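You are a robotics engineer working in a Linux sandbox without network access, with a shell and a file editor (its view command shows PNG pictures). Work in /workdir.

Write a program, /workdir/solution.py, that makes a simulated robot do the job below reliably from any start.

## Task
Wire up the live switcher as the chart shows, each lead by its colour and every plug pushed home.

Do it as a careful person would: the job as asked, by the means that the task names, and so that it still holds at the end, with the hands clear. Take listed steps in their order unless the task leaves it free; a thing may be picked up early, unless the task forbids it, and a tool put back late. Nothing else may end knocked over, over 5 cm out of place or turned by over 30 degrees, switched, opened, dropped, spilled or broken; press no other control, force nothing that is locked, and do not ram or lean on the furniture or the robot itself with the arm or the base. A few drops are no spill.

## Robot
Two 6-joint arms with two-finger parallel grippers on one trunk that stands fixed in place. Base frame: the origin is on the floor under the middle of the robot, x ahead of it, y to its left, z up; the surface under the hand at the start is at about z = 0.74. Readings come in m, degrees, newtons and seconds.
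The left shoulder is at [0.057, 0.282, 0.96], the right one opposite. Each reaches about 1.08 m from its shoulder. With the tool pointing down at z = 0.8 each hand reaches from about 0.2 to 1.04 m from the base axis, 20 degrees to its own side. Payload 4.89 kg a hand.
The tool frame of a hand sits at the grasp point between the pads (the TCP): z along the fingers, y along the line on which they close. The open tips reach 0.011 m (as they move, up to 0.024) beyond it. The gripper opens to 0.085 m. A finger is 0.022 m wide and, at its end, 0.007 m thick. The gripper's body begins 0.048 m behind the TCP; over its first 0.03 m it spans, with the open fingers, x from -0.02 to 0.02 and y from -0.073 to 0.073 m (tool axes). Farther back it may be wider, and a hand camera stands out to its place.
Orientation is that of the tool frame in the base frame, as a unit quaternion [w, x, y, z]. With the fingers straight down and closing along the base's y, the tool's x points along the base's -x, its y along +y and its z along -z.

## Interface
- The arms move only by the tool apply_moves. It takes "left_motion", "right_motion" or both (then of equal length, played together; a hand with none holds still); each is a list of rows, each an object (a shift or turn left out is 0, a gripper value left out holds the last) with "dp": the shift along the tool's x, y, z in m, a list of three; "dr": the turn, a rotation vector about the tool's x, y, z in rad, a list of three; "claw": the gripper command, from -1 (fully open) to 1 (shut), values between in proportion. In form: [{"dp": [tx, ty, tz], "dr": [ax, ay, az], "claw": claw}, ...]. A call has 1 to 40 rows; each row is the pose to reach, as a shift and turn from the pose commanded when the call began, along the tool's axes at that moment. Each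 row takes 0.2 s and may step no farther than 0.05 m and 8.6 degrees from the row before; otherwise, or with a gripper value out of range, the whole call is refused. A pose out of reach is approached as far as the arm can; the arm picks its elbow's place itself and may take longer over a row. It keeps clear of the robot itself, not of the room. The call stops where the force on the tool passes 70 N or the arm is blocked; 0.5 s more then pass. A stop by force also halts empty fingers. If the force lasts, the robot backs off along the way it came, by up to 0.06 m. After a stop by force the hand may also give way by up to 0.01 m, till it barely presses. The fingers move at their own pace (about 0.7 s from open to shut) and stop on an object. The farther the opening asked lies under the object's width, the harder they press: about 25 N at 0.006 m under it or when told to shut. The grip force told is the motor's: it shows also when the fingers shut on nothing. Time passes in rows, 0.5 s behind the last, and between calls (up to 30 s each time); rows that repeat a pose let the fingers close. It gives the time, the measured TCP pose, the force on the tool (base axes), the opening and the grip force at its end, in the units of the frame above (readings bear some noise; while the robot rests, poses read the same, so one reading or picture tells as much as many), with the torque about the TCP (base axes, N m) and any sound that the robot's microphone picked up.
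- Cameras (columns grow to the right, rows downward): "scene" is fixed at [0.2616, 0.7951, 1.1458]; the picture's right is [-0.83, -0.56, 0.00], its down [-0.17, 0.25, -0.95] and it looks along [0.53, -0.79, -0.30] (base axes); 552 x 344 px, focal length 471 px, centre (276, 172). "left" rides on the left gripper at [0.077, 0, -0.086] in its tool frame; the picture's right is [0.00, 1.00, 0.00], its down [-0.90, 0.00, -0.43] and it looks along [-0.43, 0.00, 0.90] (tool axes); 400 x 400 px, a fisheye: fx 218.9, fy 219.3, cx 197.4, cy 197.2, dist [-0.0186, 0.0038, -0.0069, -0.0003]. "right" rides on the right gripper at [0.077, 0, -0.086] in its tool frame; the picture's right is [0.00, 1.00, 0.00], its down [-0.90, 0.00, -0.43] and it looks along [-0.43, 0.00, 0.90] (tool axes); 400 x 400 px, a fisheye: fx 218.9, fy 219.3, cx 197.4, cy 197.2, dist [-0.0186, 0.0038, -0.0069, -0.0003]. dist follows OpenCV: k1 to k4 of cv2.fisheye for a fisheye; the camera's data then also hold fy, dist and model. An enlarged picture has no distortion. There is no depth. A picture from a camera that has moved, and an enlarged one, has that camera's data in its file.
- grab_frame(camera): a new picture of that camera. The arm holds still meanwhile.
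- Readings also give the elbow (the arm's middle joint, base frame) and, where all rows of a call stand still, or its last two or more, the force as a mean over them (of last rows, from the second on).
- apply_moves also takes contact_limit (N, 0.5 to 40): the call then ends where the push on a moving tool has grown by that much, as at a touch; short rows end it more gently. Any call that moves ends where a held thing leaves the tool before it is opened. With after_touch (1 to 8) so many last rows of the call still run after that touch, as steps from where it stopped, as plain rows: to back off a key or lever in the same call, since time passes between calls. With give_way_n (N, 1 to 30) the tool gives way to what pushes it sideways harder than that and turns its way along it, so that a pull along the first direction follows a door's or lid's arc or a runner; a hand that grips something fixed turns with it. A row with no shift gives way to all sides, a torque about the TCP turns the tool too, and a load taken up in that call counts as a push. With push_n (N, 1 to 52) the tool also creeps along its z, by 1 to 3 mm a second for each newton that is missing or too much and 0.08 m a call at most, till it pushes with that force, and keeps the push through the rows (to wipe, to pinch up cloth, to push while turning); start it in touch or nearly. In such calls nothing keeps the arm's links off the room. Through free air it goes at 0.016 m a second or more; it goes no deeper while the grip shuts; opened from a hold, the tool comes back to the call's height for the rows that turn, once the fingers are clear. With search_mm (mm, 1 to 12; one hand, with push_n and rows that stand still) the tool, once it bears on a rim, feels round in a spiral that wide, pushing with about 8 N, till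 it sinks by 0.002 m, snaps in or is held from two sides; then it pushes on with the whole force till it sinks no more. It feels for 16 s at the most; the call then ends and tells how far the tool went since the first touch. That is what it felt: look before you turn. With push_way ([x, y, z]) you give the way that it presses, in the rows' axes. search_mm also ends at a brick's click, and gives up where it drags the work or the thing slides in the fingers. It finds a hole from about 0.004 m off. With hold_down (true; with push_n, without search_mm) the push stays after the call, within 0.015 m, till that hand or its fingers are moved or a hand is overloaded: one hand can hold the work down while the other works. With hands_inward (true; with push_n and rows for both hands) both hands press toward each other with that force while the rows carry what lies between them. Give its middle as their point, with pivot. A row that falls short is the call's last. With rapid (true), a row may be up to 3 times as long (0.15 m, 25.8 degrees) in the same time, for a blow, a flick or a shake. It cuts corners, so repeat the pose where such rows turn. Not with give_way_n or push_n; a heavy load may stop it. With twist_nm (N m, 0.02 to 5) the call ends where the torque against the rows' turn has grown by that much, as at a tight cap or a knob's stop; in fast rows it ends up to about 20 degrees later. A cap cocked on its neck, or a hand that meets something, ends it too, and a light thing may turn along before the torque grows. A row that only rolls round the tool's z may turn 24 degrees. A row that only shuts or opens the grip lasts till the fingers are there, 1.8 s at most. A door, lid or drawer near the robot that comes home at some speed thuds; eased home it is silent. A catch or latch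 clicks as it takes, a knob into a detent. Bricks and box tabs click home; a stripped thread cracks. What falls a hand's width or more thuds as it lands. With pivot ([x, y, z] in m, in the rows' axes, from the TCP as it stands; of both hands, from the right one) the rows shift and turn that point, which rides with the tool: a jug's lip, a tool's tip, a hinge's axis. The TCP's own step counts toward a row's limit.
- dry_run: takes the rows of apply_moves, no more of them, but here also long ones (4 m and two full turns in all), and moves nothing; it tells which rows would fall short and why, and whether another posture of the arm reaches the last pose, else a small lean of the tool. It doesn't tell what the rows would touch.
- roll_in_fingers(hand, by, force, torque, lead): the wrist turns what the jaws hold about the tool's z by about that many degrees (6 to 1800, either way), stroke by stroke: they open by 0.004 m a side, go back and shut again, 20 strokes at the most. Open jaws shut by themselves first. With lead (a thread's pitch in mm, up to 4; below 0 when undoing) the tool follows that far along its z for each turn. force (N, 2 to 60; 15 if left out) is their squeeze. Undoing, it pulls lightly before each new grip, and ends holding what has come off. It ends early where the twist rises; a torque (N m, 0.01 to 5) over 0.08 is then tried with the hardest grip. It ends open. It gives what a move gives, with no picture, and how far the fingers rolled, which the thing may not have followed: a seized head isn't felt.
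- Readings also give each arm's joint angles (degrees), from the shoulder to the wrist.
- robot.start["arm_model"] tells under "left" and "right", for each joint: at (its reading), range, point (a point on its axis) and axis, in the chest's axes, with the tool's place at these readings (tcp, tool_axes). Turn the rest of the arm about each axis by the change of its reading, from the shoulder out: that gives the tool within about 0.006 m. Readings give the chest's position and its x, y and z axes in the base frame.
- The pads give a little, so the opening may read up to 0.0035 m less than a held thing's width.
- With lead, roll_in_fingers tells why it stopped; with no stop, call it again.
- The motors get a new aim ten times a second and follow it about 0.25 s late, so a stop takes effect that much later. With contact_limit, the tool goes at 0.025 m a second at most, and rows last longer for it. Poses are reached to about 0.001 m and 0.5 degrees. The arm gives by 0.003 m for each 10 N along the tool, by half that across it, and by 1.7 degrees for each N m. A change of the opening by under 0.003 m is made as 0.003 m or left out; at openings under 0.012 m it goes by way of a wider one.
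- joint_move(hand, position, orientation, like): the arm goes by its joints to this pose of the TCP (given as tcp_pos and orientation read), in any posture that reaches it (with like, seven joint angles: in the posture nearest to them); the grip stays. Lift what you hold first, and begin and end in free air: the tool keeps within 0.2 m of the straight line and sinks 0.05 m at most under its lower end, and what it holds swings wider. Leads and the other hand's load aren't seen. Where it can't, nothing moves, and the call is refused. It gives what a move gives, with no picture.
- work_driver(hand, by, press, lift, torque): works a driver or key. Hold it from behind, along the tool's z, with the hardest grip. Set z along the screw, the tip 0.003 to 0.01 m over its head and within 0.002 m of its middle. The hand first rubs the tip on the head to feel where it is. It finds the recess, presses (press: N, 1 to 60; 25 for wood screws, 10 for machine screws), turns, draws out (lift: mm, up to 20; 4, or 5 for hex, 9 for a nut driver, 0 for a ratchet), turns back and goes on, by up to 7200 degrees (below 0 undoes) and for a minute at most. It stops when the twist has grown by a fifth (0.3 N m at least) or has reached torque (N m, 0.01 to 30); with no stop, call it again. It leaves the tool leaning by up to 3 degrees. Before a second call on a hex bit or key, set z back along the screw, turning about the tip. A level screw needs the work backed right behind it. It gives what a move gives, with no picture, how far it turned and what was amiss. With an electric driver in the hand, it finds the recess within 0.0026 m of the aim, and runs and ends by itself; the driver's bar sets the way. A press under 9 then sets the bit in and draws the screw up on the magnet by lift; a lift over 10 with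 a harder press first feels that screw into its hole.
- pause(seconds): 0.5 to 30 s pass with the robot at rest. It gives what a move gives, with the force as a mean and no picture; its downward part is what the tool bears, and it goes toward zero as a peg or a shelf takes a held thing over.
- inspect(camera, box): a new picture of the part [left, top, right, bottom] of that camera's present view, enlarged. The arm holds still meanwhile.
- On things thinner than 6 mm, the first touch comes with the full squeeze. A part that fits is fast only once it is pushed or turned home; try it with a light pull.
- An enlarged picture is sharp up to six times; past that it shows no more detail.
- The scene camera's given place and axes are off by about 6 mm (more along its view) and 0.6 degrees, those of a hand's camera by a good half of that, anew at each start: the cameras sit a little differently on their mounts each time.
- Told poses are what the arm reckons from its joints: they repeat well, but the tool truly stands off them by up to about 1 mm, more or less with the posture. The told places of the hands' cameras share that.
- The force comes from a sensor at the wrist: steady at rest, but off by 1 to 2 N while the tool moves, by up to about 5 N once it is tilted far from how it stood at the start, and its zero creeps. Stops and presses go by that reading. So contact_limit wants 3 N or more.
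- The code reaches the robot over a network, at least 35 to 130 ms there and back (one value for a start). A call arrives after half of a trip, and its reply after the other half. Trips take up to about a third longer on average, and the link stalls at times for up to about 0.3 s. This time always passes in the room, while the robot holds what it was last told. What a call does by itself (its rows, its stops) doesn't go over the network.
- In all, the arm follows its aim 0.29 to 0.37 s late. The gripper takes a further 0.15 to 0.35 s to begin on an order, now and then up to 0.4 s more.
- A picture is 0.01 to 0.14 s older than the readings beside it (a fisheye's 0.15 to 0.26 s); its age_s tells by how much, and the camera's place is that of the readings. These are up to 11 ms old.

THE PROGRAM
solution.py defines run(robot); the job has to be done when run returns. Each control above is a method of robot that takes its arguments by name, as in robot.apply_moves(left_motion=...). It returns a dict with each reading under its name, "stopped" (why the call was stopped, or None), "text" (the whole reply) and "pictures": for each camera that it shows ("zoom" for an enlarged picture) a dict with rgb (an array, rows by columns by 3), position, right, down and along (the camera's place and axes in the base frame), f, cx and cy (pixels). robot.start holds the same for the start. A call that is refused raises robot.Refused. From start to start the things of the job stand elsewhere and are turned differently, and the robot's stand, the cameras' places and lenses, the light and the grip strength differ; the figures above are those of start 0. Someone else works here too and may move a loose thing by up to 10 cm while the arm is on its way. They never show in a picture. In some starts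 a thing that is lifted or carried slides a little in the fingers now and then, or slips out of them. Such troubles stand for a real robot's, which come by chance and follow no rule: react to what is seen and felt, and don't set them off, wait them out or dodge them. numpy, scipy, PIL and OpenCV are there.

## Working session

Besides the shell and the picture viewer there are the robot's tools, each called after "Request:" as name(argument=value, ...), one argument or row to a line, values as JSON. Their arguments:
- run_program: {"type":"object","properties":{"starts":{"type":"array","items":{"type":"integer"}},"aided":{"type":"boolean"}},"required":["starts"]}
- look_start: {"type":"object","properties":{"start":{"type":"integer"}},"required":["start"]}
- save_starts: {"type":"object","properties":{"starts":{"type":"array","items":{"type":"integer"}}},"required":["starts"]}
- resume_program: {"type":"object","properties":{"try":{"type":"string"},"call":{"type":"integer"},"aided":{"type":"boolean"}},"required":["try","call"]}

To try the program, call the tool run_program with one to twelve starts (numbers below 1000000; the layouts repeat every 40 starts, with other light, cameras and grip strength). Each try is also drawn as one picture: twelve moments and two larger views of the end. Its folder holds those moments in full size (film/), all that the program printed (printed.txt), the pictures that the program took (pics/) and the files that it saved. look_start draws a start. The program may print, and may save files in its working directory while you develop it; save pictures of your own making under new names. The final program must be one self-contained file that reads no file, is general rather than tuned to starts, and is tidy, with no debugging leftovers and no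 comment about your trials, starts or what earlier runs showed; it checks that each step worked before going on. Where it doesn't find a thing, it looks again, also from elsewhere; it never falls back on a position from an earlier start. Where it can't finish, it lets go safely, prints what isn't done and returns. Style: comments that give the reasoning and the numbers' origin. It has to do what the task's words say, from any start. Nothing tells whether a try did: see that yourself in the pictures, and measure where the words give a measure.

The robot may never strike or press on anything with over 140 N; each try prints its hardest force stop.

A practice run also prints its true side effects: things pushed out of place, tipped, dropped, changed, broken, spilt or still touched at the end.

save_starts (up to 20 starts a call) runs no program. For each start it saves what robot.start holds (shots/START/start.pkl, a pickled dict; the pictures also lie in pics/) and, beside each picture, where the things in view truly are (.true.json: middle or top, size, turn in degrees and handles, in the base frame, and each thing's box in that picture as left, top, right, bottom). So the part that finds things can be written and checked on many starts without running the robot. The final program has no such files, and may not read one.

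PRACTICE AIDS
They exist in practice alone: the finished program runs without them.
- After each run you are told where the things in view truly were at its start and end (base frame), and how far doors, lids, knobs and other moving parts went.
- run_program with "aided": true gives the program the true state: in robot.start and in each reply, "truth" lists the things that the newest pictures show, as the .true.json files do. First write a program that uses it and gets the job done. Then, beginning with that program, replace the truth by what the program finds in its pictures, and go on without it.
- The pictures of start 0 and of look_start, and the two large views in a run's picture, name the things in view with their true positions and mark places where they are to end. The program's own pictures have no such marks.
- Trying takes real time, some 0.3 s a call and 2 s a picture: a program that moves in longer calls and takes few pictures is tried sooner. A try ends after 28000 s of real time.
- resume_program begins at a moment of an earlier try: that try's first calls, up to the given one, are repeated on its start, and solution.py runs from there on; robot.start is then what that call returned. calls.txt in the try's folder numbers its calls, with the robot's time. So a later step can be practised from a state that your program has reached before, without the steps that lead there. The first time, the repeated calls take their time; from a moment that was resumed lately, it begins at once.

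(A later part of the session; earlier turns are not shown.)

```bash
cd /workdir && cat src/60_job.py
```

```text
# ---------------------------------------------------------------- the job

TIP_REACH = 0.0238      # of the fingertips beyond the TCP, with the jaws 0.03 m open or less
LEAN = 15               # keeps the wrist back from the devices and shows plug and hole together
PLAY = 0.012            # of the open jaws round a plug: the gap to the next plug takes finger and half of this
MOST_YAW = 115          # degrees that the wrist turns to either side with the fingers down
MOST_TROUBLES = 24


@dataclass
class Socket:
    name: str
    kind: Kind
    pose: Pose
    half_width: float   # of the piece of face that belongs to it
    plugged: bool = False   # a plug sticks in it
    latched: bool = False   # and was heard to snap home


def hand_points(opening):
    """The outside of fingers, body and camera in the tool's frame, as told and as pictures show it."""
    back = np.array([0, 0.01, 0.02, 0.03, 0.0375, 0.045, 0.051, 0.07, 0.087, 0.11, 0.15, 0.25])
    wide = np.r_[opening / 2 + np.array([7, 9, 11, 14, 16, 30, 32]) / 1000, 0.058, 0.064, 0.06, 0.045, 0.045]
    deep = np.interp(back, [0.0375, 0.05, 0.09, 0.11], [0.011, 0.02, 0.02, 0.04])
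    corners = grid([-1, 0, 1], [-1, -0.7, -0.4, 0.4, 0.7, 1], [0.0]).reshape(-1, 3)
    points = [corners * [x, y, 0] + [0, 0, TIP_REACH - z] for x, y, z in zip(deep, wide, back)]
    return np.vstack([*points, 0.022 * grid([-1, 1], [-1, 1], [-1, 1]).reshape(-1, 3) + [0.077, 0, -0.086]])


def gripping(place, yaw, lean=LEAN, tips_at=DESK):
    """The tool's pose with `place` (x, y) between the fingertips, their lowest edge at `tips_at`."""
    axes = tool_axes(yaw, lean)
    tcp = np.array([place[0], place[1], 0.0]) - (TIP_REACH - 0.003) * axes[:, 2]
    tcp[2] = tips_at + TIP_REACH * np.cos(np.radians(lean)) + 0.009 * np.sin(np.radians(abs(lean)))
    return Pose(tcp, axes)


class Job:
    def __init__(self, robot):
        self.hands = [Hand(robot, "left"), Hand(robot, "right")]
        self.sockets = {}           # by the name that the chart uses
        self.leads = {}             # colour: the names of its two sockets
        self.loose = []             # (pose, kind) of the plugs on the desk, as last seen
        self.tries = Counter()      # by socket name

    # ------------------------------------------------------------ getting about

    def hand_for(self, y):
        return self.hands[0 if y > 0 else 1]

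    @property
    def middle(self):
        """The middle of the switcher's row of sockets."""
        return np.mean([s.pose.p for s in self.sockets.values() if s.name not in DEVICES], 0)

    def home(self, hand):
        """High and to its own side, with half of the desk in view and the other hand's way free."""
        return Pose([self.middle[0] - 0.14, self.middle[1] + 0.25 * hand.outward, DESK + 0.22], tool_axes(0, LEAN))

    def route(self, start, target, height):
        """Up, back from the devices by half a hand's width, along them, and in and down again."""
        lane = min((socket.pose.p[0] for socket in self.sockets.values()), default=np.inf) - 0.07
        high = [Pose(np.maximum(pose.p, [-np.inf, -np.inf, DESK + height]), pose.R) for pose in (start, target)]
        back = [Pose(np.minimum(pose.p, [lane, np.inf, np.inf]), pose.R) for pose in high]
        return high[0], *back, high[1], target

    def travel(self, hand, target, opening=FULL_OPENING):
        """Takes an empty hand to a pose, with the other one out of its way."""
        other = self.hands[hand is self.hands[0]]
        if (other.pose.p[1] - target.p[1]) * other.outward < 0.3:
            aside = Pose([0.6, target.p[1] + 0.36 * other.outward, DESK + 0.24], tool_axes(0, LEAN))
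            other.go(*self.route(other.pose, aside, 0.11))
        hand.go(*self.route(hand.pose, target, 0.11), opening=opening)

    def obstacles(self):
        """Boxes that reach down to the desk: (pose, from x, to x, half width, top)."""
        for socket in self.sockets.values():
            # The cases end 0.033 m above their sockets; what stands on them keeps back from their edges.
            yield socket.pose, 0, 1, socket.half_width, 0.033
            if socket.name in DEVICES:
                yield socket.pose, 0.03, 1, socket.half_width - 0.02, 1
            if socket.plugged:      # the plug, and its cord for as far as that stands out stiffly
                yield socket.pose, -socket.kind.length - BOOT, 0, socket.kind.width / 2, socket.kind.height / 2
                yield socket.pose, -socket.kind.length - 0.045, 0, 0, CORD / 2

    def room_for(self, tool, opening, also=()):
        """The hand's least distance from the obstacles, on its way straight down to here."""
        points, room = tool(hand_points(opening)), np.inf
        for pose, front, back, half_width, top in [*self.obstacles(), *also]:
            x, y, z = pose.inverse()(points).T
            room = min(room, np.max([front - x, x - back, np.abs(y) - half_width, z - top], 0).min())
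        return room

    # ------------------------------------------------------------ looking the job over

    def calibrate(self, hand):
        """Finds how the camera sits on its mount, and what the desk's colour is to it."""
        best = 0.0
        for y in (0.25, 0.35, 0.18):
            hand.go(Pose([0.64, y * hand.outward, DESK + 0.12], tool_axes(0, 0)), opening=FULL_OPENING)
            view = hand.look(hand.pose.p, 0.055)
            offset, share = camera_offset(view, hand.pose, hand.gap)
            if share > best:
                best, hand.camera_shift = share, hand.camera_shift + offset
                patch = grid(np.arange(0.69, 0.78, 0.003), hand.pose.p[1] + np.arange(-0.05, 0.05, 0.003), [DESK])
                hand.desk_colour = np.median(view.look_up(view.rgb, patch).reshape(-1, 3), 0)
            if share > 0.6:
                return
        if best < 0.3:
            raise Trouble(f"the {hand.side} camera doesn't show its fingers clearly")

    def sockets_in_view(self, hand, found):
        """Adds the labelled holes ahead of a hand to `found` as (label, round, pose)."""
        view = hand.look([hand.pose.p[0] + 0.18, hand.pose.p[1], DESK + 0.05], 0.2)
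        for contrast, place, kind in socket_spots(view)[:14]:
            # Print on a device's top seems to stand in a wedge behind its hole.
            known = any(behind > -0.02 and abs(aside) < 0.02 + 0.7 * max(behind - 0.02, 0)
                        for behind, aside, _ in (place - pose.p for _, _, pose in found))
            if known or contrast < 0.2:
                continue
            close = hand.look(place, 0.05)
            guess = Pose(place, turn("z", face_yaw(close, place)))
            fits = {kind: fit_socket(close, kind, guess, 0.003) for kind in ([JACK] if kind.round else [HDMI, USB])}
            kind = max(fits, key=lambda kind: fits[kind][1])
            pose, share = fits[kind]
            # From near, a hole has a contrast of about 1; a plug's tip or a shadow has under 0.3.
            if share > 0.7 and hole_contrast(close, kind, pose.p, pose.yaw).min() > 0.35:
                label = read_label(close, pose)
                if label:
                    found.append((label, kind.round, pose))

    def name_sockets(self, found):
        """Holes that stand in a row are the switcher's; a lone one belongs to a small device."""
        for label, is_round, pose in found:
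            in_row = any(0 < np.linalg.norm(other.p - pose.p) < 1.5 * SOCKET_PITCH for _, _, other in found)
            if in_row and label in PORTS and PORTS[label].round == is_round:
                yield Socket("SWITCHER " + label, PORTS[label], pose, 0.026)
            for name, (kind, word, width) in DEVICES.items():
                if not in_row and word == label and kind.round == is_round:
                    yield Socket(name, kind, pose, width / 2)

    def find_sockets(self):
        """Looks along the row of devices, from other places again until every socket is known."""
        plugged = {name: socket for name, socket in self.sockets.items() if socket.plugged}
        found = [(None, None, socket.pose) for socket in plugged.values()]
        for x, sideways in ((0.68, (0.12, 0.38)), (0.70, (0.0, 0.25, 0.5)), (0.60, (0.06, 0.31, 0.56))):
            for hand in self.hands:
                for y in sideways:
                    self.travel(hand, Pose([x, y * hand.outward, DESK + 0.18], tool_axes(0, 38)))
                    self.sockets_in_view(hand, found)
            named = {socket.name: socket for socket in self.name_sockets(found)} | plugged
            self.sockets |= named
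            if len(named) == len(PORTS) + len(DEVICES):
                return
        if all(name in DEVICES for name in self.sockets):
            raise Trouble("the switcher wasn't found")

    def read_chart(self):
        """The chart stands behind the switcher: a row is a device, a coloured bar and a port.

        The microphone's neck may stand before some boxes; those are read from farther aside.
        """
        board, devices, ports = Pose(self.middle + [0.25, 0.04, 0.1], turn("y", 30)), {}, {}   # it leans back
        # The boxes' middles lie 0.12 m to either side of the bar's, and a little higher.
        columns = ((devices, 0.12, DEVICES), (ports, -0.12, ["SWITCHER " + port for port in PORTS]))
        for aside in (-0.03, -0.18, -0.32, 0.1, 0.34):
            hand, eye = self.hands[aside < 0], self.middle + [-0.12, aside, 0.25]
            self.travel(hand, Pose(eye, tool_axes(np.degrees(np.arctan2(0.04 - aside, 0.45)), 60)))
            view = hand.look(board.p, 0.28)
            for colour, (texts, offset, phrases) in itertools.product(HUES, columns):
                if not texts.get(colour):
                    box = chart_bar(view, board, colour) * Pose([0, offset, 0.01])
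                    texts[colour] = read_box(hand.look(box.p, 0.115), box, colour, phrases)
            if all(devices.values()) and all(ports.values()):
                break
        for colour in filter(ports.get, HUES):
            kind = PORTS[ports[colour].removeprefix("SWITCHER ")]
            # A box that stayed hidden can only name a device that takes this plug and has no other row.
            names = [devices[colour]] if devices[colour] else set(DEVICES) - set(devices.values())
            fitting = [name for name in names if DEVICES[name][0] is kind]
            if len(fitting) == 1:
                self.leads[colour] = (fitting[0], ports[colour])
                print(f"chart: {fitting[0]} - {colour} - {ports[colour]}")

    # ------------------------------------------------------------ choosing what to do next

    def ends(self, colour):
        """A lead's sockets, from right to left; none until both have been found."""
        ends = [self.sockets.get(name) for name in self.leads[colour]]
        return sorted(ends, key=lambda socket: socket.pose.p[1]) if all(ends) else []

    def open_ends(self, colour):
        return [socket for socket in self.ends(colour) if not socket.plugged]

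    @property
    def unfinished(self):
        return [colour for colour in self.leads if self.open_ends(colour)]

    def on_free_desk(self, place):
        local = [(socket.pose.inverse()(place), socket.half_width) for socket in self.sockets.values()]
        return -0.26 < place[0] - self.middle[0] < 0.15 and all(x < 0 or abs(y) > half for (x, y, _), half in local)

    def survey(self):
        """The loose plugs by colour. Where one is missing, the fingers may hide it: look from elsewhere."""
        lying = {colour: [] for colour in self.unfinished}

        def missing(colour):
            return len(lying[colour]) < len(self.open_ends(colour))

        for hand in self.hands:
            self.travel(hand, self.home(hand))
        for ahead, outward in ((0, 0), (0.03, 0.13), (-0.06, -0.1)):
            for hand in self.hands:
                if not any(map(missing, lying)):
                    return lying
                if outward:
                    self.travel(hand, self.home(hand).shifted([ahead, outward * hand.outward, 0]))
                view = hand.look_around()
                for colour in filter(missing, lying):
                    kind = self.ends(colour)[0].kind
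                    # Beyond a hand's own half of the desk its view is too slanting to place a plug well.
                    places = [place for place in plug_spots(view, colour, kind)
                              if abs(place[1] - hand.pose.p[1]) < 0.28 and self.on_free_desk(place)]
                    for place in places[:4]:
                        if missing(colour) and all(np.linalg.norm(place - plug.p) > 0.025 for plug in lying[colour]):
                            plug, share = find_plug(hand.look(place, 0.05), colour, kind, place)
                            if share > 0.55:
                                lying[colour].append(plug)
        return lying

    def span(self, colour):
        return self.ends(colour)[-1].pose.p[1] - self.ends(colour)[0].pose.p[1]

    def pair_up(self, lying):
        """(colour, socket, plug) for each open socket, with no lead crossing itself; None for an unseen plug."""
        for colour, plugs in lying.items():
            ends = self.open_ends(colour)
            plugs = sorted(plugs, key=lambda plug: plug.p[1]) + [None] * (len(ends) - len(plugs))
            if plugs[0] and not plugs[-1] and plugs[0].p[1] > ends[0].pose.p[1] + self.span(colour) / 2:
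                plugs.reverse()
            yield from ((colour, socket, plug) for socket, plug in zip(ends, plugs))

    def choose(self, pairs):
        """The pair to do next. The weights, in metres of way, only rank the reasons against each other."""
        def out_of_reach():
            return {socket.name for _, socket, plug in pairs if plug and not self.plan_grasp(plug, socket.kind)}

        def cost(pair):
            colour, socket, plug = pair
            socket.plugged = True
            buried = out_of_reach() - stuck - {socket.name}
            socket.plugged = False
            other_stuck = bool(stuck & set(self.leads[colour])) and socket.name not in stuck
            return ((np.linalg.norm(plug.p - socket.pose.p) if plug else 0.4)
                    + 2 * self.span(colour)             # long leads then pass round the short ones' loops
                    + 0.7 * len(buried)                 # plugs that would end up under this one
                    # A stiff cord pushes its other plug along, which does harm in the crowd at the switcher.
                    + 1.0 * (socket.name in DEVICES)
                    + 1.8 * other_stuck                 # drawing a plug clear is easier with both ends loose
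                    + 0.15 * self.tries[socket.name])

        stuck = out_of_reach()
        return min(pairs, key=cost)

    # ------------------------------------------------------------ taking and moving a plug

    def plan_hand(self, place, yaw, opening):
        """The tool's pose with its fingers on the desk round a place, or None if it has no room there."""
< truncated lines 271-290 >
...(f"the jaws shut to {hand.gap:.4f} m instead of {width:.4f} m")

    def pick(self, hand, colour, socket, plug):
        """Takes hold of a lying plug; gives its pose in the tool's frame."""
        kind = socket.kind
        self.travel(hand, self.plan_grasp(plug, kind).shifted(0.085 * UP), kind.width + PLAY)
        plug, share = find_plug(hand.look(plug.p, 0.055), colour, kind, plug.p)
        tool = self.plan_grasp(plug, kind)
        if share < 0.5:
            raise Trouble(f"the {colour} plug isn't where it was")
        if tool is None:
            raise Trouble(f"there is no room for the fingers round the {colour} plug")
        # Fingers that stand on a cord get only the plug's top, which is a last resort.
        self.pinch(hand, tool, kind.width, CORD + (0.0015 if self.tries[socket.name] > 3 else -0.0015))
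        # Shutting has centred the plug and lined it up with the pads.
        held = hand.pose.inverse() * plug
        tipped = np.degrees(np.arctan2(held.R[2, 0], -held.R[0, 0]))
        return Pose(held.p * [1, 0, 1], turn("y", tipped) @ np.diag([-1.0, 1.0, -1.0]))

    def cord_hold(self, view, colour, near):
        """The stretch of a lying cord nearest to a place that a hand has room for, and the tool's pose there."""
        plugged = [socket.pose.p for socket in self.ends(colour) if socket.plugged]
        for spot in sorted(cord_spots(view, colour), key=lambda spot: np.linalg.norm(spot.p - near)):
            # Near a plugged end the cord hangs in the air.
            if self.on_free_desk(spot.p) and all(np.linalg.norm(spot.p - p) > 0.11 for p in plugged):
                tool = self.plan_hand(spot.p, spot.yaw, 0.02)
                if tool:
                    return spot, tool
        raise Trouble(f"the {colour} cord can't be taken either")

    def free_place(self, view, colour, socket):
        """A place on the desk before a socket with room for the hand and the least of other leads round it."""
        others = other_leads(view, colour)
        patch = grid(np.arange(-0.03, 0.03, 0.001), np.arange(-0.025, 0.025, 0.001), [0.0])

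        def cost(offset):
            place = socket.pose(offset + [-0.085, 0, socket.kind.height / 2 - SOCKET_HEIGHT])
            cramped = not self.plan_grasp(Pose(place), socket.kind)
            return cramped + view.look_up(others, place + patch).mean() + 0.7 * np.linalg.norm(offset), place

        offsets = grid([0, -0.02, -0.04, -0.06], np.arange(-0.045, 0.05, 0.015), [0.0]).reshape(-1, 3)
        return min(map(cost, offsets), key=lambda option: option[0])[1]

    def pull_clear(self, hand, colour, socket, plug):
        """Brings a plug that is hidden or can't be taken to a free place, by its cord."""
        near = plug([-socket.kind.length / 2 - BOOT - 0.013, 0, 0]) if plug else socket.pose.p
        self.travel(hand, Pose([self.middle[0] - 0.14, near[1], DESK + 0.22], tool_axes(0, LEAN)))
        view = hand.look_around()
        place, (spot, tool) = self.free_place(view, colour, socket), self.cord_hold(view, colour, near)
        self.travel(hand, tool.shifted(0.085 * UP), 0.02)
        spot, tool = self.cord_hold(hand.look(spot.p, 0.06), colour, near)
        hand.go(tool.shifted(0.085 * UP))
        self.pinch(hand, tool, CORD, CORD, more=0.004)      # the boot may be between the pads
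        # An unseen plug is taken to lie under something, a little farther along the cord.
        plug = Pose(plug.p, turn("z", plug.yaw)) if plug else spot * Pose([0.05, 0, 0])
        # The cord keeps its bend, so the plug goes with the hand as if it were held: over the plugged
        # cords to its place, and turned toward the devices as far as the wrist goes.
        spin = np.clip(spot.yaw - plug.yaw, -MOST_YAW, MOST_YAW) - spot.yaw
        grasped = plug.inverse() * hand.pose
        path = [Pose(plug.p + share * (place - plug.p) + lift * UP, turn("z", plug.yaw + share**2 * spin)) * grasped
                for share, lift in ((0, 0.015), (0.15, 0.06), (0.5, 0.06), (0.8, 0.06), (1, 0.06), (1, 0.008))]
        hand.move(*path, pace=0.01, contact_limit=5)        # a cord that gets taut ends it early
        self.lay_down(hand)

    def let_go(self, hand):
        hand.grip(min(hand.gap + 0.011, FULL_OPENING) if hand.shut else hand.gap)
        hand.move(hand.pose.shifted([-0.015, 0, 0.065]), pace=0.02)

    def lay_down(self, hand):
        """Puts what a hand holds on the desk, away from the devices, and lifts the hand clear."""
        if hand.shut and hand.gap > 0.002 and hand.pose.p[2] > DESK + 0.035:
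            faces = [s.pose.p[0] for s in self.sockets.values() if abs(s.pose.p[1] - hand.pose.p[1]) < 0.12]
            back = max(hand.pose.p[0] + 0.11 - min(faces, default=np.inf), 0)
            hand.move(hand.pose.shifted([-back, 0, 0]), pace=0.01, contact_limit=8)
            down = DESK + TIP_REACH + 0.003 - hand.pose.p[2]
            hand.move(hand.pose.shifted(down * UP), pace=0.005, contact_limit=4)
        if hand.pose.p[2] < DESK + 0.1 or hand.shut:
            self.let_go(hand)

    # ------------------------------------------------------------ plugging in

    def sight(self, hand, colour, socket, grasped):
        """Finds plug and hole in one picture; gives the plug's pose in the tool's frame.

        The hole shows only in the slit between the fingers, so the hand steps aside if it isn't there.
        """
        kind, start = socket.kind, hand.pose
        for aside in (0, 0.006, -0.006):
            if aside:
                hand.carry(start.shifted(aside * socket.pose.R[:, 1]))
            view = hand.look(hand.pose(grasped([0.02, 0, 0])), 0.04)
            held, share = held_plug(view, colour, kind, hand.pose, grasped)
            if share < 0.45 or hand.gap < kind.width - 0.004:
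                raise Trouble(f"the {colour} plug is no longer between the fingers")
            pose, share = fit_socket(view, kind, socket.pose, 0.007 + abs(aside))
            if share > 0.55:
                socket.pose = pose
                return held
        raise Trouble(f"the socket {socket.name} isn't where it was")

    def line_up(self, hand, colour, socket, grasped):
        """Sets the plug straight before its hole.

        Gives the tool's pose with the tip in the hole's mouth, and the plug's pose in the tool's frame.
        """
        kind = socket.kind
        for _ in range(3):
            held = self.sight(hand, colour, socket, grasped)
            way, mouth = socket.pose.R[:, 0], socket.pose * Pose([-kind.nose, 0, 0]) * held.inverse()
            if self.room_for(mouth.shifted(kind.tip * way), kind.width) < -0.004:
                raise Trouble(f"the {colour} plug sits so that the hand would meet a device")
            before = mouth.shifted(-0.022 * way)        # from nearer, the plug hides the hole
            distance, angle = gap_between(hand.pose, before)
            if distance < 0.003 and angle < 2.5:
                break
            hand.carry(before)
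        return mouth, held

    def touch(self, hand, mouth, way):
        """Brings the tip against what is before it; gives how much farther than expected that is."""
        hand.move(mouth.shifted(-0.007 * way), pace=0.005, contact_limit=4)
        hand.move(mouth.shifted(-0.005 * way), contact_limit=4)     # anew from rest, for the last 0.5 mm
        hand.move(mouth.shifted(0.012 * way), pace=0.001, contact_limit=3)
        return (hand.pose.p - mouth.p) @ way - 0.0015               # the arm gives by that much till it stops

    def push_home(self, hand, socket, held):
        """Pushes until the latch snaps or nothing gives; a light device first slides back to the rail behind it."""
        way, kind = socket.pose.R[:, 0], socket.kind
        hand.heard -= {"snap"}
        for force in (20, 26, 32, 32, 32, 32):      # push fits take 30 N at most
            before = hand.pose.p
            hand.press(force, way)
            if "snap" in hand.heard or (force > 30 and (hand.pose.p - before) @ way < 0.001):
                break
        plug = hand.pose * held
        if "snap" in hand.heard:
            socket.plugged = socket.latched = True
        else:       # a light pull tells whether the tip is in; a harder one would drag the device along
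            hand.press(1, way)
            socket.plugged = not hand.move(hand.pose.shifted(-0.01 * way), pace=0.001, contact_limit=5)
            socket.latched &= socket.plugged
        # The plug tells where the face is now, and the rail has squared a device that slid.
        face = plug([kind.length / 2 if socket.plugged else kind.nose, 0, 0])
        slid = (face - socket.pose.p) @ way > 0.006
        socket.pose = Pose([*face[:2], DESK + SOCKET_HEIGHT], np.eye(3) if slid else socket.pose.R)

    def insert(self, hand, colour, socket, grasped):
        front = socket.pose * Pose([-0.03 - socket.kind.nose, 0, 0]) * grasped.inverse()
        hand.carry(*self.route(hand.pose, front, 0.09))     # the fingertips pass over plugged plugs
        # The hole takes a tip that is 1.5 mm off, so these aims leave no gap between them.
        for aside, up in ((0, 0), (0, -0.002), (0, 0.002), (0.002, 0), (-0.002, 0)):
            mouth, held = self.line_up(hand, colour, socket, grasped)
            way, across, _ = socket.pose.R.T
            # The face is felt beside the hole, where the tip can't slip in. The hole is where the line
            # of sight to it, which falls by about 1 in 2, meets that face.
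            farther = self.touch(hand, mouth.shifted(0.005 * across), way)
            socket.pose = socket.pose.shifted(farther * way)
            self.touch(hand, mouth.shifted(farther * way + aside * across + (up - 0.45 * farther) * UP), way)
            self.push_home(hand, socket, held)
            if socket.plugged:
                self.let_go(hand)
                if not socket.latched:      # it has slid in the fingers, so it needs a new grip
                    self.check(colour, socket)
                return
            hand.carry(hand.pose.shifted(-(socket.kind.tip + 0.01) * way))
        raise Trouble(f"the {colour} plug didn't go into {socket.name}")

    def plug_next(self):
        pairs = list(self.pair_up(self.survey()))
        self.loose = [(plug, socket.kind) for _, socket, plug in pairs if plug]
        colour, socket, plug = self.choose(pairs)
        self.loose = [(other, kind) for other, kind in self.loose if other is not plug]
        hand = self.hand_for(np.mean([pose.p[1] for pose in (socket.pose, plug) if pose]))
        self.tries[socket.name] += 1
        # After two failures with a plug as it lies, it gets a new place.
        if plug and self.plan_grasp(plug, socket.kind) and self.tries[socket.name] % 3:
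            self.insert(hand, colour, socket, self.pick(hand, colour, socket, plug))
        else:
            self.pull_clear(hand, colour, socket, plug)

    @property
    def popped(self):
        """A plug pops when it is pulled out of its latch."""
        return any("pop" in hand.heard for hand in self.hands)

    def check(self, colour, socket):
        """Looks whether a plug is still in, and pushes it home again if it is unlatched, proud or askew."""
        hand, kind = self.hand_for(socket.pose.p[1]), socket.kind
        seat = socket.pose * Pose([-kind.length / 2, 0, 0])
        for aside in (0.0, 0.04):
            self.travel(hand, gripping(seat([-0.02, aside, 0]), seat.yaw, tips_at=DESK + 0.11), kind.width + PLAY)
            view = hand.look(seat.p, 0.055)
            plug, share = max((find_plug(view, colour, kind, seat([-out, 0, 0]), seat.yaw + np.array([-10, 0, 10]))
                               for out in ([0] if socket.latched else [0, 0.02])), key=lambda fit: fit[1])
            if share > 0.55:
                break
        else:
            if not socket.latched or fit_socket(view, kind, socket.pose, 0.012)[1] > 0.6:
                socket.plugged = socket.latched = False
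            return
        yaw = face_yaw(view, socket.pose.p)
        # The seat was reckoned under load and lies up to 0.004 m too deep; after a pop, any doubt counts.
        proud = seat.inverse()(plug.p)[0] < (-0.0015 if self.popped else -0.005)
        if proud or abs(plug.yaw - yaw) > 7 or not socket.latched:
            # The jaws square the plug about its tip.
            plug = Pose(plug([kind.length / 2, 0, 0]), turn("z", yaw)) * Pose([-kind.length / 2, 0, 0])
            socket.pose = Pose(socket.pose.p, plug.R)
            tool = gripping(plug([-0.003, 0, 0]), yaw, tips_at=seat.p[2] - kind.height / 2)
            hand.carry(tool.shifted(0.05 * UP), tool)
            hand.grip(0)
            self.push_home(hand, socket, hand.pose.inverse() * plug)
            if socket.plugged:
                self.let_go(hand)
            else:
                self.lay_down(hand)

    # ------------------------------------------------------------ the whole

    def wire_up(self):
        troubled = False
        for _ in range(2 * len(self.leads) + MOST_TROUBLES):
            try:
                if troubled:    # a device may have been moved
                    self.find_sockets()
                    troubled = False
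                if self.unfinished and not self.popped:
                    self.plug_next()
                    continue
                for colour in self.leads:
                    for socket in self.ends(colour):
                        if socket.plugged:
                            self.check(colour, socket)
                for hand in self.hands:
                    hand.heard.clear()
                if not self.unfinished:
                    return
            except Trouble as trouble:
                print("once more, as", trouble)
                troubled = True
                for hand in self.hands:
                    self.lay_down(hand)

    def work(self):
        for hand in self.hands:
            self.calibrate(hand)
        for _ in range(2):      # what wasn't found or read the first time gets a second round
            self.find_sockets()
            self.read_chart()
            self.wire_up()
            if not self.left_undone():
                break
        for hand in self.hands:
            self.travel(hand, self.home(hand))

    def left_undone(self):
        undone = [f"the {colour} lead (its row of the chart wasn't read)" for colour in HUES if colour not in self.leads]
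        return undone + [f"the {colour} plug at {name}" for colour, names in self.leads.items() for name in names
                         if not (name in self.sockets and self.sockets[name].latched)]


def run(robot):
    job = Job(robot)
    try:
        job.work()
    except Trouble as trouble:
        print("giving up, as", trouble)
        for hand in job.hands:
            with suppress(Trouble):
                job.lay_down(hand)
    undone = job.left_undone()
    print("not done: " + "; ".join(undone) if undone else "done: every plug is home")
```

```bash
cd /workdir && sed -n 265,295p src/60_job.py; cat src/50_hand.py; cat src/10_geom.py
```

```text
        return min(pairs, key=cost)

    # ------------------------------------------------------------ taking and moving a plug

    def plan_hand(self, place, yaw, opening):
        """The tool's pose with its fingers on the desk round a place, or None if it has no room there."""
        # Loose plugs are known exactly and give way, so they need no margin.
        neighbours = [(plug, 0.005 - kind.length / 2, kind.length / 2 - 0.005, kind.width / 2 - 0.005, 0)
                      for plug, kind in self.loose if np.linalg.norm((plug.p - place)[:2]) > 0.01]
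        tools = (gripping(place, yaw, lean) for lean in (LEAN, 25, 35) if abs(yaw) < MOST_YAW)
        return next((tool for tool in tools if self.room_for(tool, opening, neighbours) > 0.004), None)

    def plan_grasp(self, plug, kind):
        return self.plan_hand(plug([-0.002, 0, 0]), plug.yaw, kind.width + PLAY)

    def pinch(self, hand, tool, width, highest, more=0.002):
        """Feels for the desk, and shuts the jaws just above it on a thing of this width."""
        hand.carry(tool.shifted(0.04 * UP))
        hand.move(tool.shifted(-0.003 * UP), pace=0.005, contact_limit=4)
        short = hand.pose.p[2] - tool.p[2]
        if short > highest:
            raise Trouble(f"the fingers met something {short:.3f} m above the desk")
        hand.move(tool.shifted((short + 0.0012) * UP))
        hand.grip(0)
        if not -0.0035 < hand.gap - width < more:      # the pads give, so the opening reads short
            raise Trouble(f"the jaws shut to {hand.gap:.4f} m instead of {width:.4f} m")

    def pick(self, hand, colour, socket, plug):
        """Takes hold of a lying plug; gives its pose in the tool's frame."""
        kind = socket.kind
        self.travel(hand, self.plan_grasp(plug, kind).shifted(0.085 * UP), kind.width + PLAY)


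# ---------------------------------------------------------------- a hand with its camera

FULL_OPENING = 0.085


class Trouble(Exception):
    """A step did not work; the message says what was seen or felt."""


class Hand:
    def __init__(self, robot, side):
        self.robot, self.side = robot, side
        self.outward = 1 if side == "left" else -1
        self.shut, self.heard = False, set()
        self.take(robot.start)
        # The start's picture and pose tell where any point falls in this camera at any later pose.
        self.lens, self.lens_pose = View(robot.start["pictures"][side]), self.pose
        self.camera_shift, self.desk_colour = np.zeros(3), None

    def take(self, reply):
        w, x, y, z = reply[self.side + "_orientation"]
        self.pose = Pose(reply[self.side + "_tcp_pos"], Rotation.from_quat([x, y, z, w]).as_matrix())
        self.gap, self.stopped = reply[self.side + "_finger_gap"], reply.get("stopped")
        for sounds in re.findall(r"heard:(.*)", reply.get("text", "")):
            self.heard.update(re.findall(r"\w+", sounds))

    def call(self, control, **arguments):
        try:
            return getattr(self.robot, control)(**arguments)
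        except self.robot.Refused as refusal:
            raise Trouble(f"{control} was refused: {refusal}") from refusal

    def play(self, rows, **options):
        self.take(self.call("apply_moves", **{self.side + "_motion": rows}, **options))
        return not self.stopped

    def claw(self, opening):
        self.shut = opening == 0
        return {"claw": 1 - 2 * opening / FULL_OPENING}

    def grip(self, opening):
        self.play([self.claw(opening)] * 3)

    def press(self, force, way):
        self.play([{}] * 10, push_n=force, push_way=(self.pose.R.T @ way).tolist())

    def move(self, *targets, opening=None, pace=0.035, **options):
        """Straight lines through the poses, `pace` metres a row; False if it was stopped."""
        path = [self.pose]
        for target in targets:
            start = path[-1]
            distance, angle = gap_between(start, target)
            spin = Rotation.from_matrix(start.R.T @ target.R).as_rotvec()
            count = int(max(distance / pace, angle / 7)) + 1        # a row may turn 8.6 degrees
            path += [Pose(start.p + share * (target.p - start.p),
                          start.R @ Rotation.from_rotvec(share * spin).as_matrix())
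                     for share in np.arange(1, count + 1) / count]
        grip = {} if opening is None else self.claw(opening)
        for first in range(1, len(path), 37):                       # a call takes 40 rows
            steps = [self.pose.inverse() * pose for pose in path[first:first + 37]]
            rows = [{"dp": step.p.tolist(), "dr": Rotation.from_matrix(step.R).as_rotvec().tolist(), **grip}
                    for step in steps]
            if not self.play(rows + rows[-1:] * 3, **options):      # the repeats let the arm settle
                return False
        return True

    def go(self, *targets, **options):
        """A move through what should be free air."""
        if not self.move(*targets, **options):
            raise Trouble(f"the {self.side} hand was {self.stopped.split(';')[0]}")
        if gap_between(self.pose, targets[-1])[0] > 0.002:
            self.take(self.call("pause", seconds=0.6))
            self.move(targets[-1], **options)
        distance, angle = gap_between(self.pose, targets[-1])
        if distance > 0.008 or angle > 4:
            raise Trouble(f"the {self.side} hand fell short by {distance:.3f} m and {angle:.0f} degrees")

    def carry(self, *targets):
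        """Slowly, and stopping before a caught cord drags a device along; the lightest goes at 6 N."""
        self.go(*targets, pace=0.01, contact_limit=6)

    def picture(self, control, name, **options):
        """A picture taken at rest: a fisheye's is 0.2 s older than the place told with it."""
        for _ in range(3):
            before = self.pose
            picture = self.call(control, camera=self.side, **options)["pictures"][name]
            self.pose = View(picture).pose * self.lens.pose.inverse() * self.lens_pose
            if gap_between(before, self.pose)[0] < 0.0004:
                break
        return View(picture, self.pose.R @ self.camera_shift, self.desk_colour)

    def look_around(self):
        return self.picture("grab_frame", self.side)

    def look(self, point, radius):
        """An enlarged picture of what lies within `radius` of a point."""
        point = (self.lens_pose * self.pose.inverse())(point - self.pose.R @ self.camera_shift)
        half = np.clip(self.lens.focal[0] * radius / np.linalg.norm(point - self.lens.place), 22, 130)
        middle = np.clip(self.lens.project(point), half, np.array(self.lens.rgb.shape[1::-1]) - half)
        box = np.round(np.r_[middle - half, middle + half]).astype(int)
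        return self.picture("inspect", "zoom", box=box.tolist())
import itertools
import re
from collections import Counter
from contextlib import suppress
from dataclasses import dataclass

import cv2
import numpy as np
from scipy import ndimage
from scipy.spatial.transform import Rotation

UP = np.array([0.0, 0.0, 1.0])


# ---------------------------------------------------------------- geometry

def turn(axis, degrees):
    return Rotation.from_euler(axis, degrees, degrees=True).as_matrix()


def heading(degrees):
    return turn("z", degrees)[:, 0]


def tool_axes(yaw, lean):
    """Fingers down and closing across `yaw`, their tips swung ahead by `lean`."""
    return turn("z", yaw) @ turn("y", -lean) @ np.diag([-1.0, 1.0, -1.0])


class Pose:
    """A frame: origin p, axes in the columns of R."""

    def __init__(self, p, R=np.eye(3)):
        self.p, self.R = np.array(p, float), np.array(R, float)

    def __call__(self, points):
        return np.asarray(points) @ self.R.T + self.p

    def __mul__(self, other):
        return Pose(self(other.p), self.R @ other.R)

    def inverse(self):
        return Pose(-self.R.T @ self.p, self.R.T)

    def shifted(self, by):
        return Pose(self.p + by, self.R)

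    def nudged(self, six):
        """Shifted and turned along its own axes."""
        return self * Pose(six[:3], Rotation.from_rotvec(six[3:6]).as_matrix())

    @property
    def yaw(self):
        return np.degrees(np.arctan2(self.R[1, 0], self.R[0, 0]))


def gap_between(a, b):
    """Distance (m) and angle (degrees) from one pose to another."""
    return np.linalg.norm(a.p - b.p), np.degrees(Rotation.from_matrix(a.R.T @ b.R).magnitude())


def grid(*ranges):
    """All combinations of the given coordinates; the last axis holds the point."""
    return np.stack(np.meshgrid(*ranges, indexing="ij"), -1).squeeze()


class View:
    """A picture with its camera. `shift` corrects the told place of the camera."""

    def __init__(self, picture, shift=0.0, desk_colour=None):
        self.rgb, self.desk_colour = picture["rgb"].astype(np.float32), desk_colour
        self.place = np.array(picture["position"]) + shift
        self.axes = np.array([picture[k] for k in ("right", "down", "along")])
        self.focal = np.array([picture["f"], picture.get("fy", picture["f"])])
        self.centre = np.array([picture["cx"], picture["cy"]]) - 0.5    # pixel middles are whole
        self.dist = picture["dist"] if picture.get("model") == "fisheye" else None

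    @property
    def pose(self):
        return Pose(self.place, Rotation.from_matrix(self.axes.T).as_matrix())

    def project(self, points):
        seen = (np.asarray(points) - self.place) @ self.axes.T
        if self.dist is None:
            return self.centre + self.focal * seen[..., :2] / np.maximum(seen[..., 2:], 1e-3)
        radius = np.linalg.norm(seen[..., :2], axis=-1, keepdims=True) + 1e-9
        angle = np.arctan2(radius, seen[..., 2:])
        bent = angle * (1 + sum(k * angle ** (2 * i + 2) for i, k in enumerate(self.dist)))
        return self.centre + self.focal * seen[..., :2] * bent / radius

    def ray(self, pixel):
        """Direction of sight through pixels of an enlarged (undistorted) picture."""
        return (np.asarray(pixel) - self.centre) / self.focal @ self.axes[:2] + self.axes[2]

    def on_level(self, pixel, z):
        ray = self.ray(pixel)
        return self.place + ray * (z - self.place[2]) / ray[..., 2:]

    def scale(self, point):
        """Pixels per metre at a point."""
        return self.focal[0] / ((point - self.place) @ self.axes[2])

    def shows(self, pixels):
        return np.all((pixels >= 0) & (pixels <= np.array(self.rgb.shape[1::-1]) - 1), axis=-1)

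    def look_up(self, image, points):
        return sample(image, self.project(points))


def sample(image, pixels):
    """Bilinear values at pixel positions; the border's value outside the image."""
    where = [pixels[..., 1], pixels[..., 0]]
    if image.ndim == 2:
        return ndimage.map_coordinates(image, where, order=1, mode="nearest")
    return np.stack([sample(image[..., c], pixels) for c in range(image.shape[2])], -1)


def blur(image, sigma):
    return cv2.GaussianBlur(image, (0, 0), sigma)


# ---------------------------------------------------------------- fitting outlines

def edge_offsets(image, pixels, normals, reach):
    """Where along each normal the image falls most steeply, and by how much it falls."""
    steps = np.arange(-reach - 3, reach + 3.01, 0.5)
    tangents = normals[:, ::-1] * [1, -1]
    line = pixels[:, None] + steps[:, None] * normals[:, None]
    profile = np.mean([sample(image, line + k * tangents[:, None]) for k in (-1.5, 0, 1.5)], 0)
    slope = -ndimage.gaussian_filter1d(profile, 2.0, axis=1, order=1, mode="nearest")
    # Of two like edges the one nearer to the expected place wins.
    best = 6 + np.argmax((slope * (1 - 0.4 * (steps / (reach + 3)) ** 2))[:, 6:-6], axis=1)
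    rows = np.arange(len(pixels))
    before, at, after = (slope[rows, best + k] for k in (-1, 0, 1))
    between = np.clip(0.5 * (after - before) / np.maximum(2 * at - before - after, 1e-9), -1, 1)
    fall = profile[rows, best - 6] - profile[rows, best + 6]
    return steps[best] + 0.5 * between, np.where((at >= before) & (at >= after), fall, 0)


def fit_pose(view, image, outline, guess, spread, reaches, least_fall):
    """Moves a model until its outline lies on the edges in `image`.

    `outline(view, pose)` gives points of the model and the picture directions in which the image
    should fall there. `spread` is how far the guess may be off, in the model's own axes (3 x m,
    3 x rad); `reaches` (m) are the shrinking distances within which edges are sought. Gives the
    pose and the share of the outline that lies on an edge.
    """
    scale, x, share = view.scale(guess.p), np.zeros(6), 0.0
    for reach in reaches:
        points, normals = outline(view, guess.nudged(x))
        pixels = view.project(guess.nudged(x)(points))
        offsets, fall = edge_offsets(image, pixels, normals, max(reach * scale, 2.0))
        good = (fall > least_fall) & view.shows(pixels)
        if good.sum() < 8:
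            return guess.nudged(x), 0.0
        edges = pixels + offsets[:, None] * normals

        def misses(six):
            return np.sum((view.project(guess.nudged(six)(points)) - edges) * normals, 1)[good]

        tolerance = max(reach * scale / 4, 0.6)
        slopes = np.stack([(misses(x + d) - misses(x)) / 1e-5 for d in 1e-5 * np.eye(6)], 1)
        for _ in range(5):
            miss = misses(x)
            # Neighbouring points err alike, so each counts as if it were three tolerances unsure.
            weight = 1 / (1 + (miss / tolerance) ** 2) ** 2 / (3 * tolerance) ** 2
            prior = 1 / np.square(spread)
            x = x - np.linalg.solve(slopes.T * weight @ slopes + np.diag(prior),
                                    slopes.T @ (weight * miss) + prior * x)
        share = np.sum(np.abs(misses(x)) < max(1.2, 0.0004 * scale)) / len(points)
    return guess.nudged(x), share


def along_segments(view, pose, starts, ends, spacing):
    """Points on line segments of a model, with their directions turned a quarter in the picture."""
    points, normals = [], []
    for a, b, along in zip(starts, ends, view.project(pose(ends)) - view.project(pose(starts))):
        count = max(1, round(np.linalg.norm(b - a) / spacing))
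        points.append(a + (np.arange(count)[:, None] + 0.5) / count * (b - a))
        normals.append(np.tile([along[1], -along[0]] / (np.linalg.norm(along) + 1e-9), (count, 1)))
    return np.vstack(points), np.vstack(normals)
```

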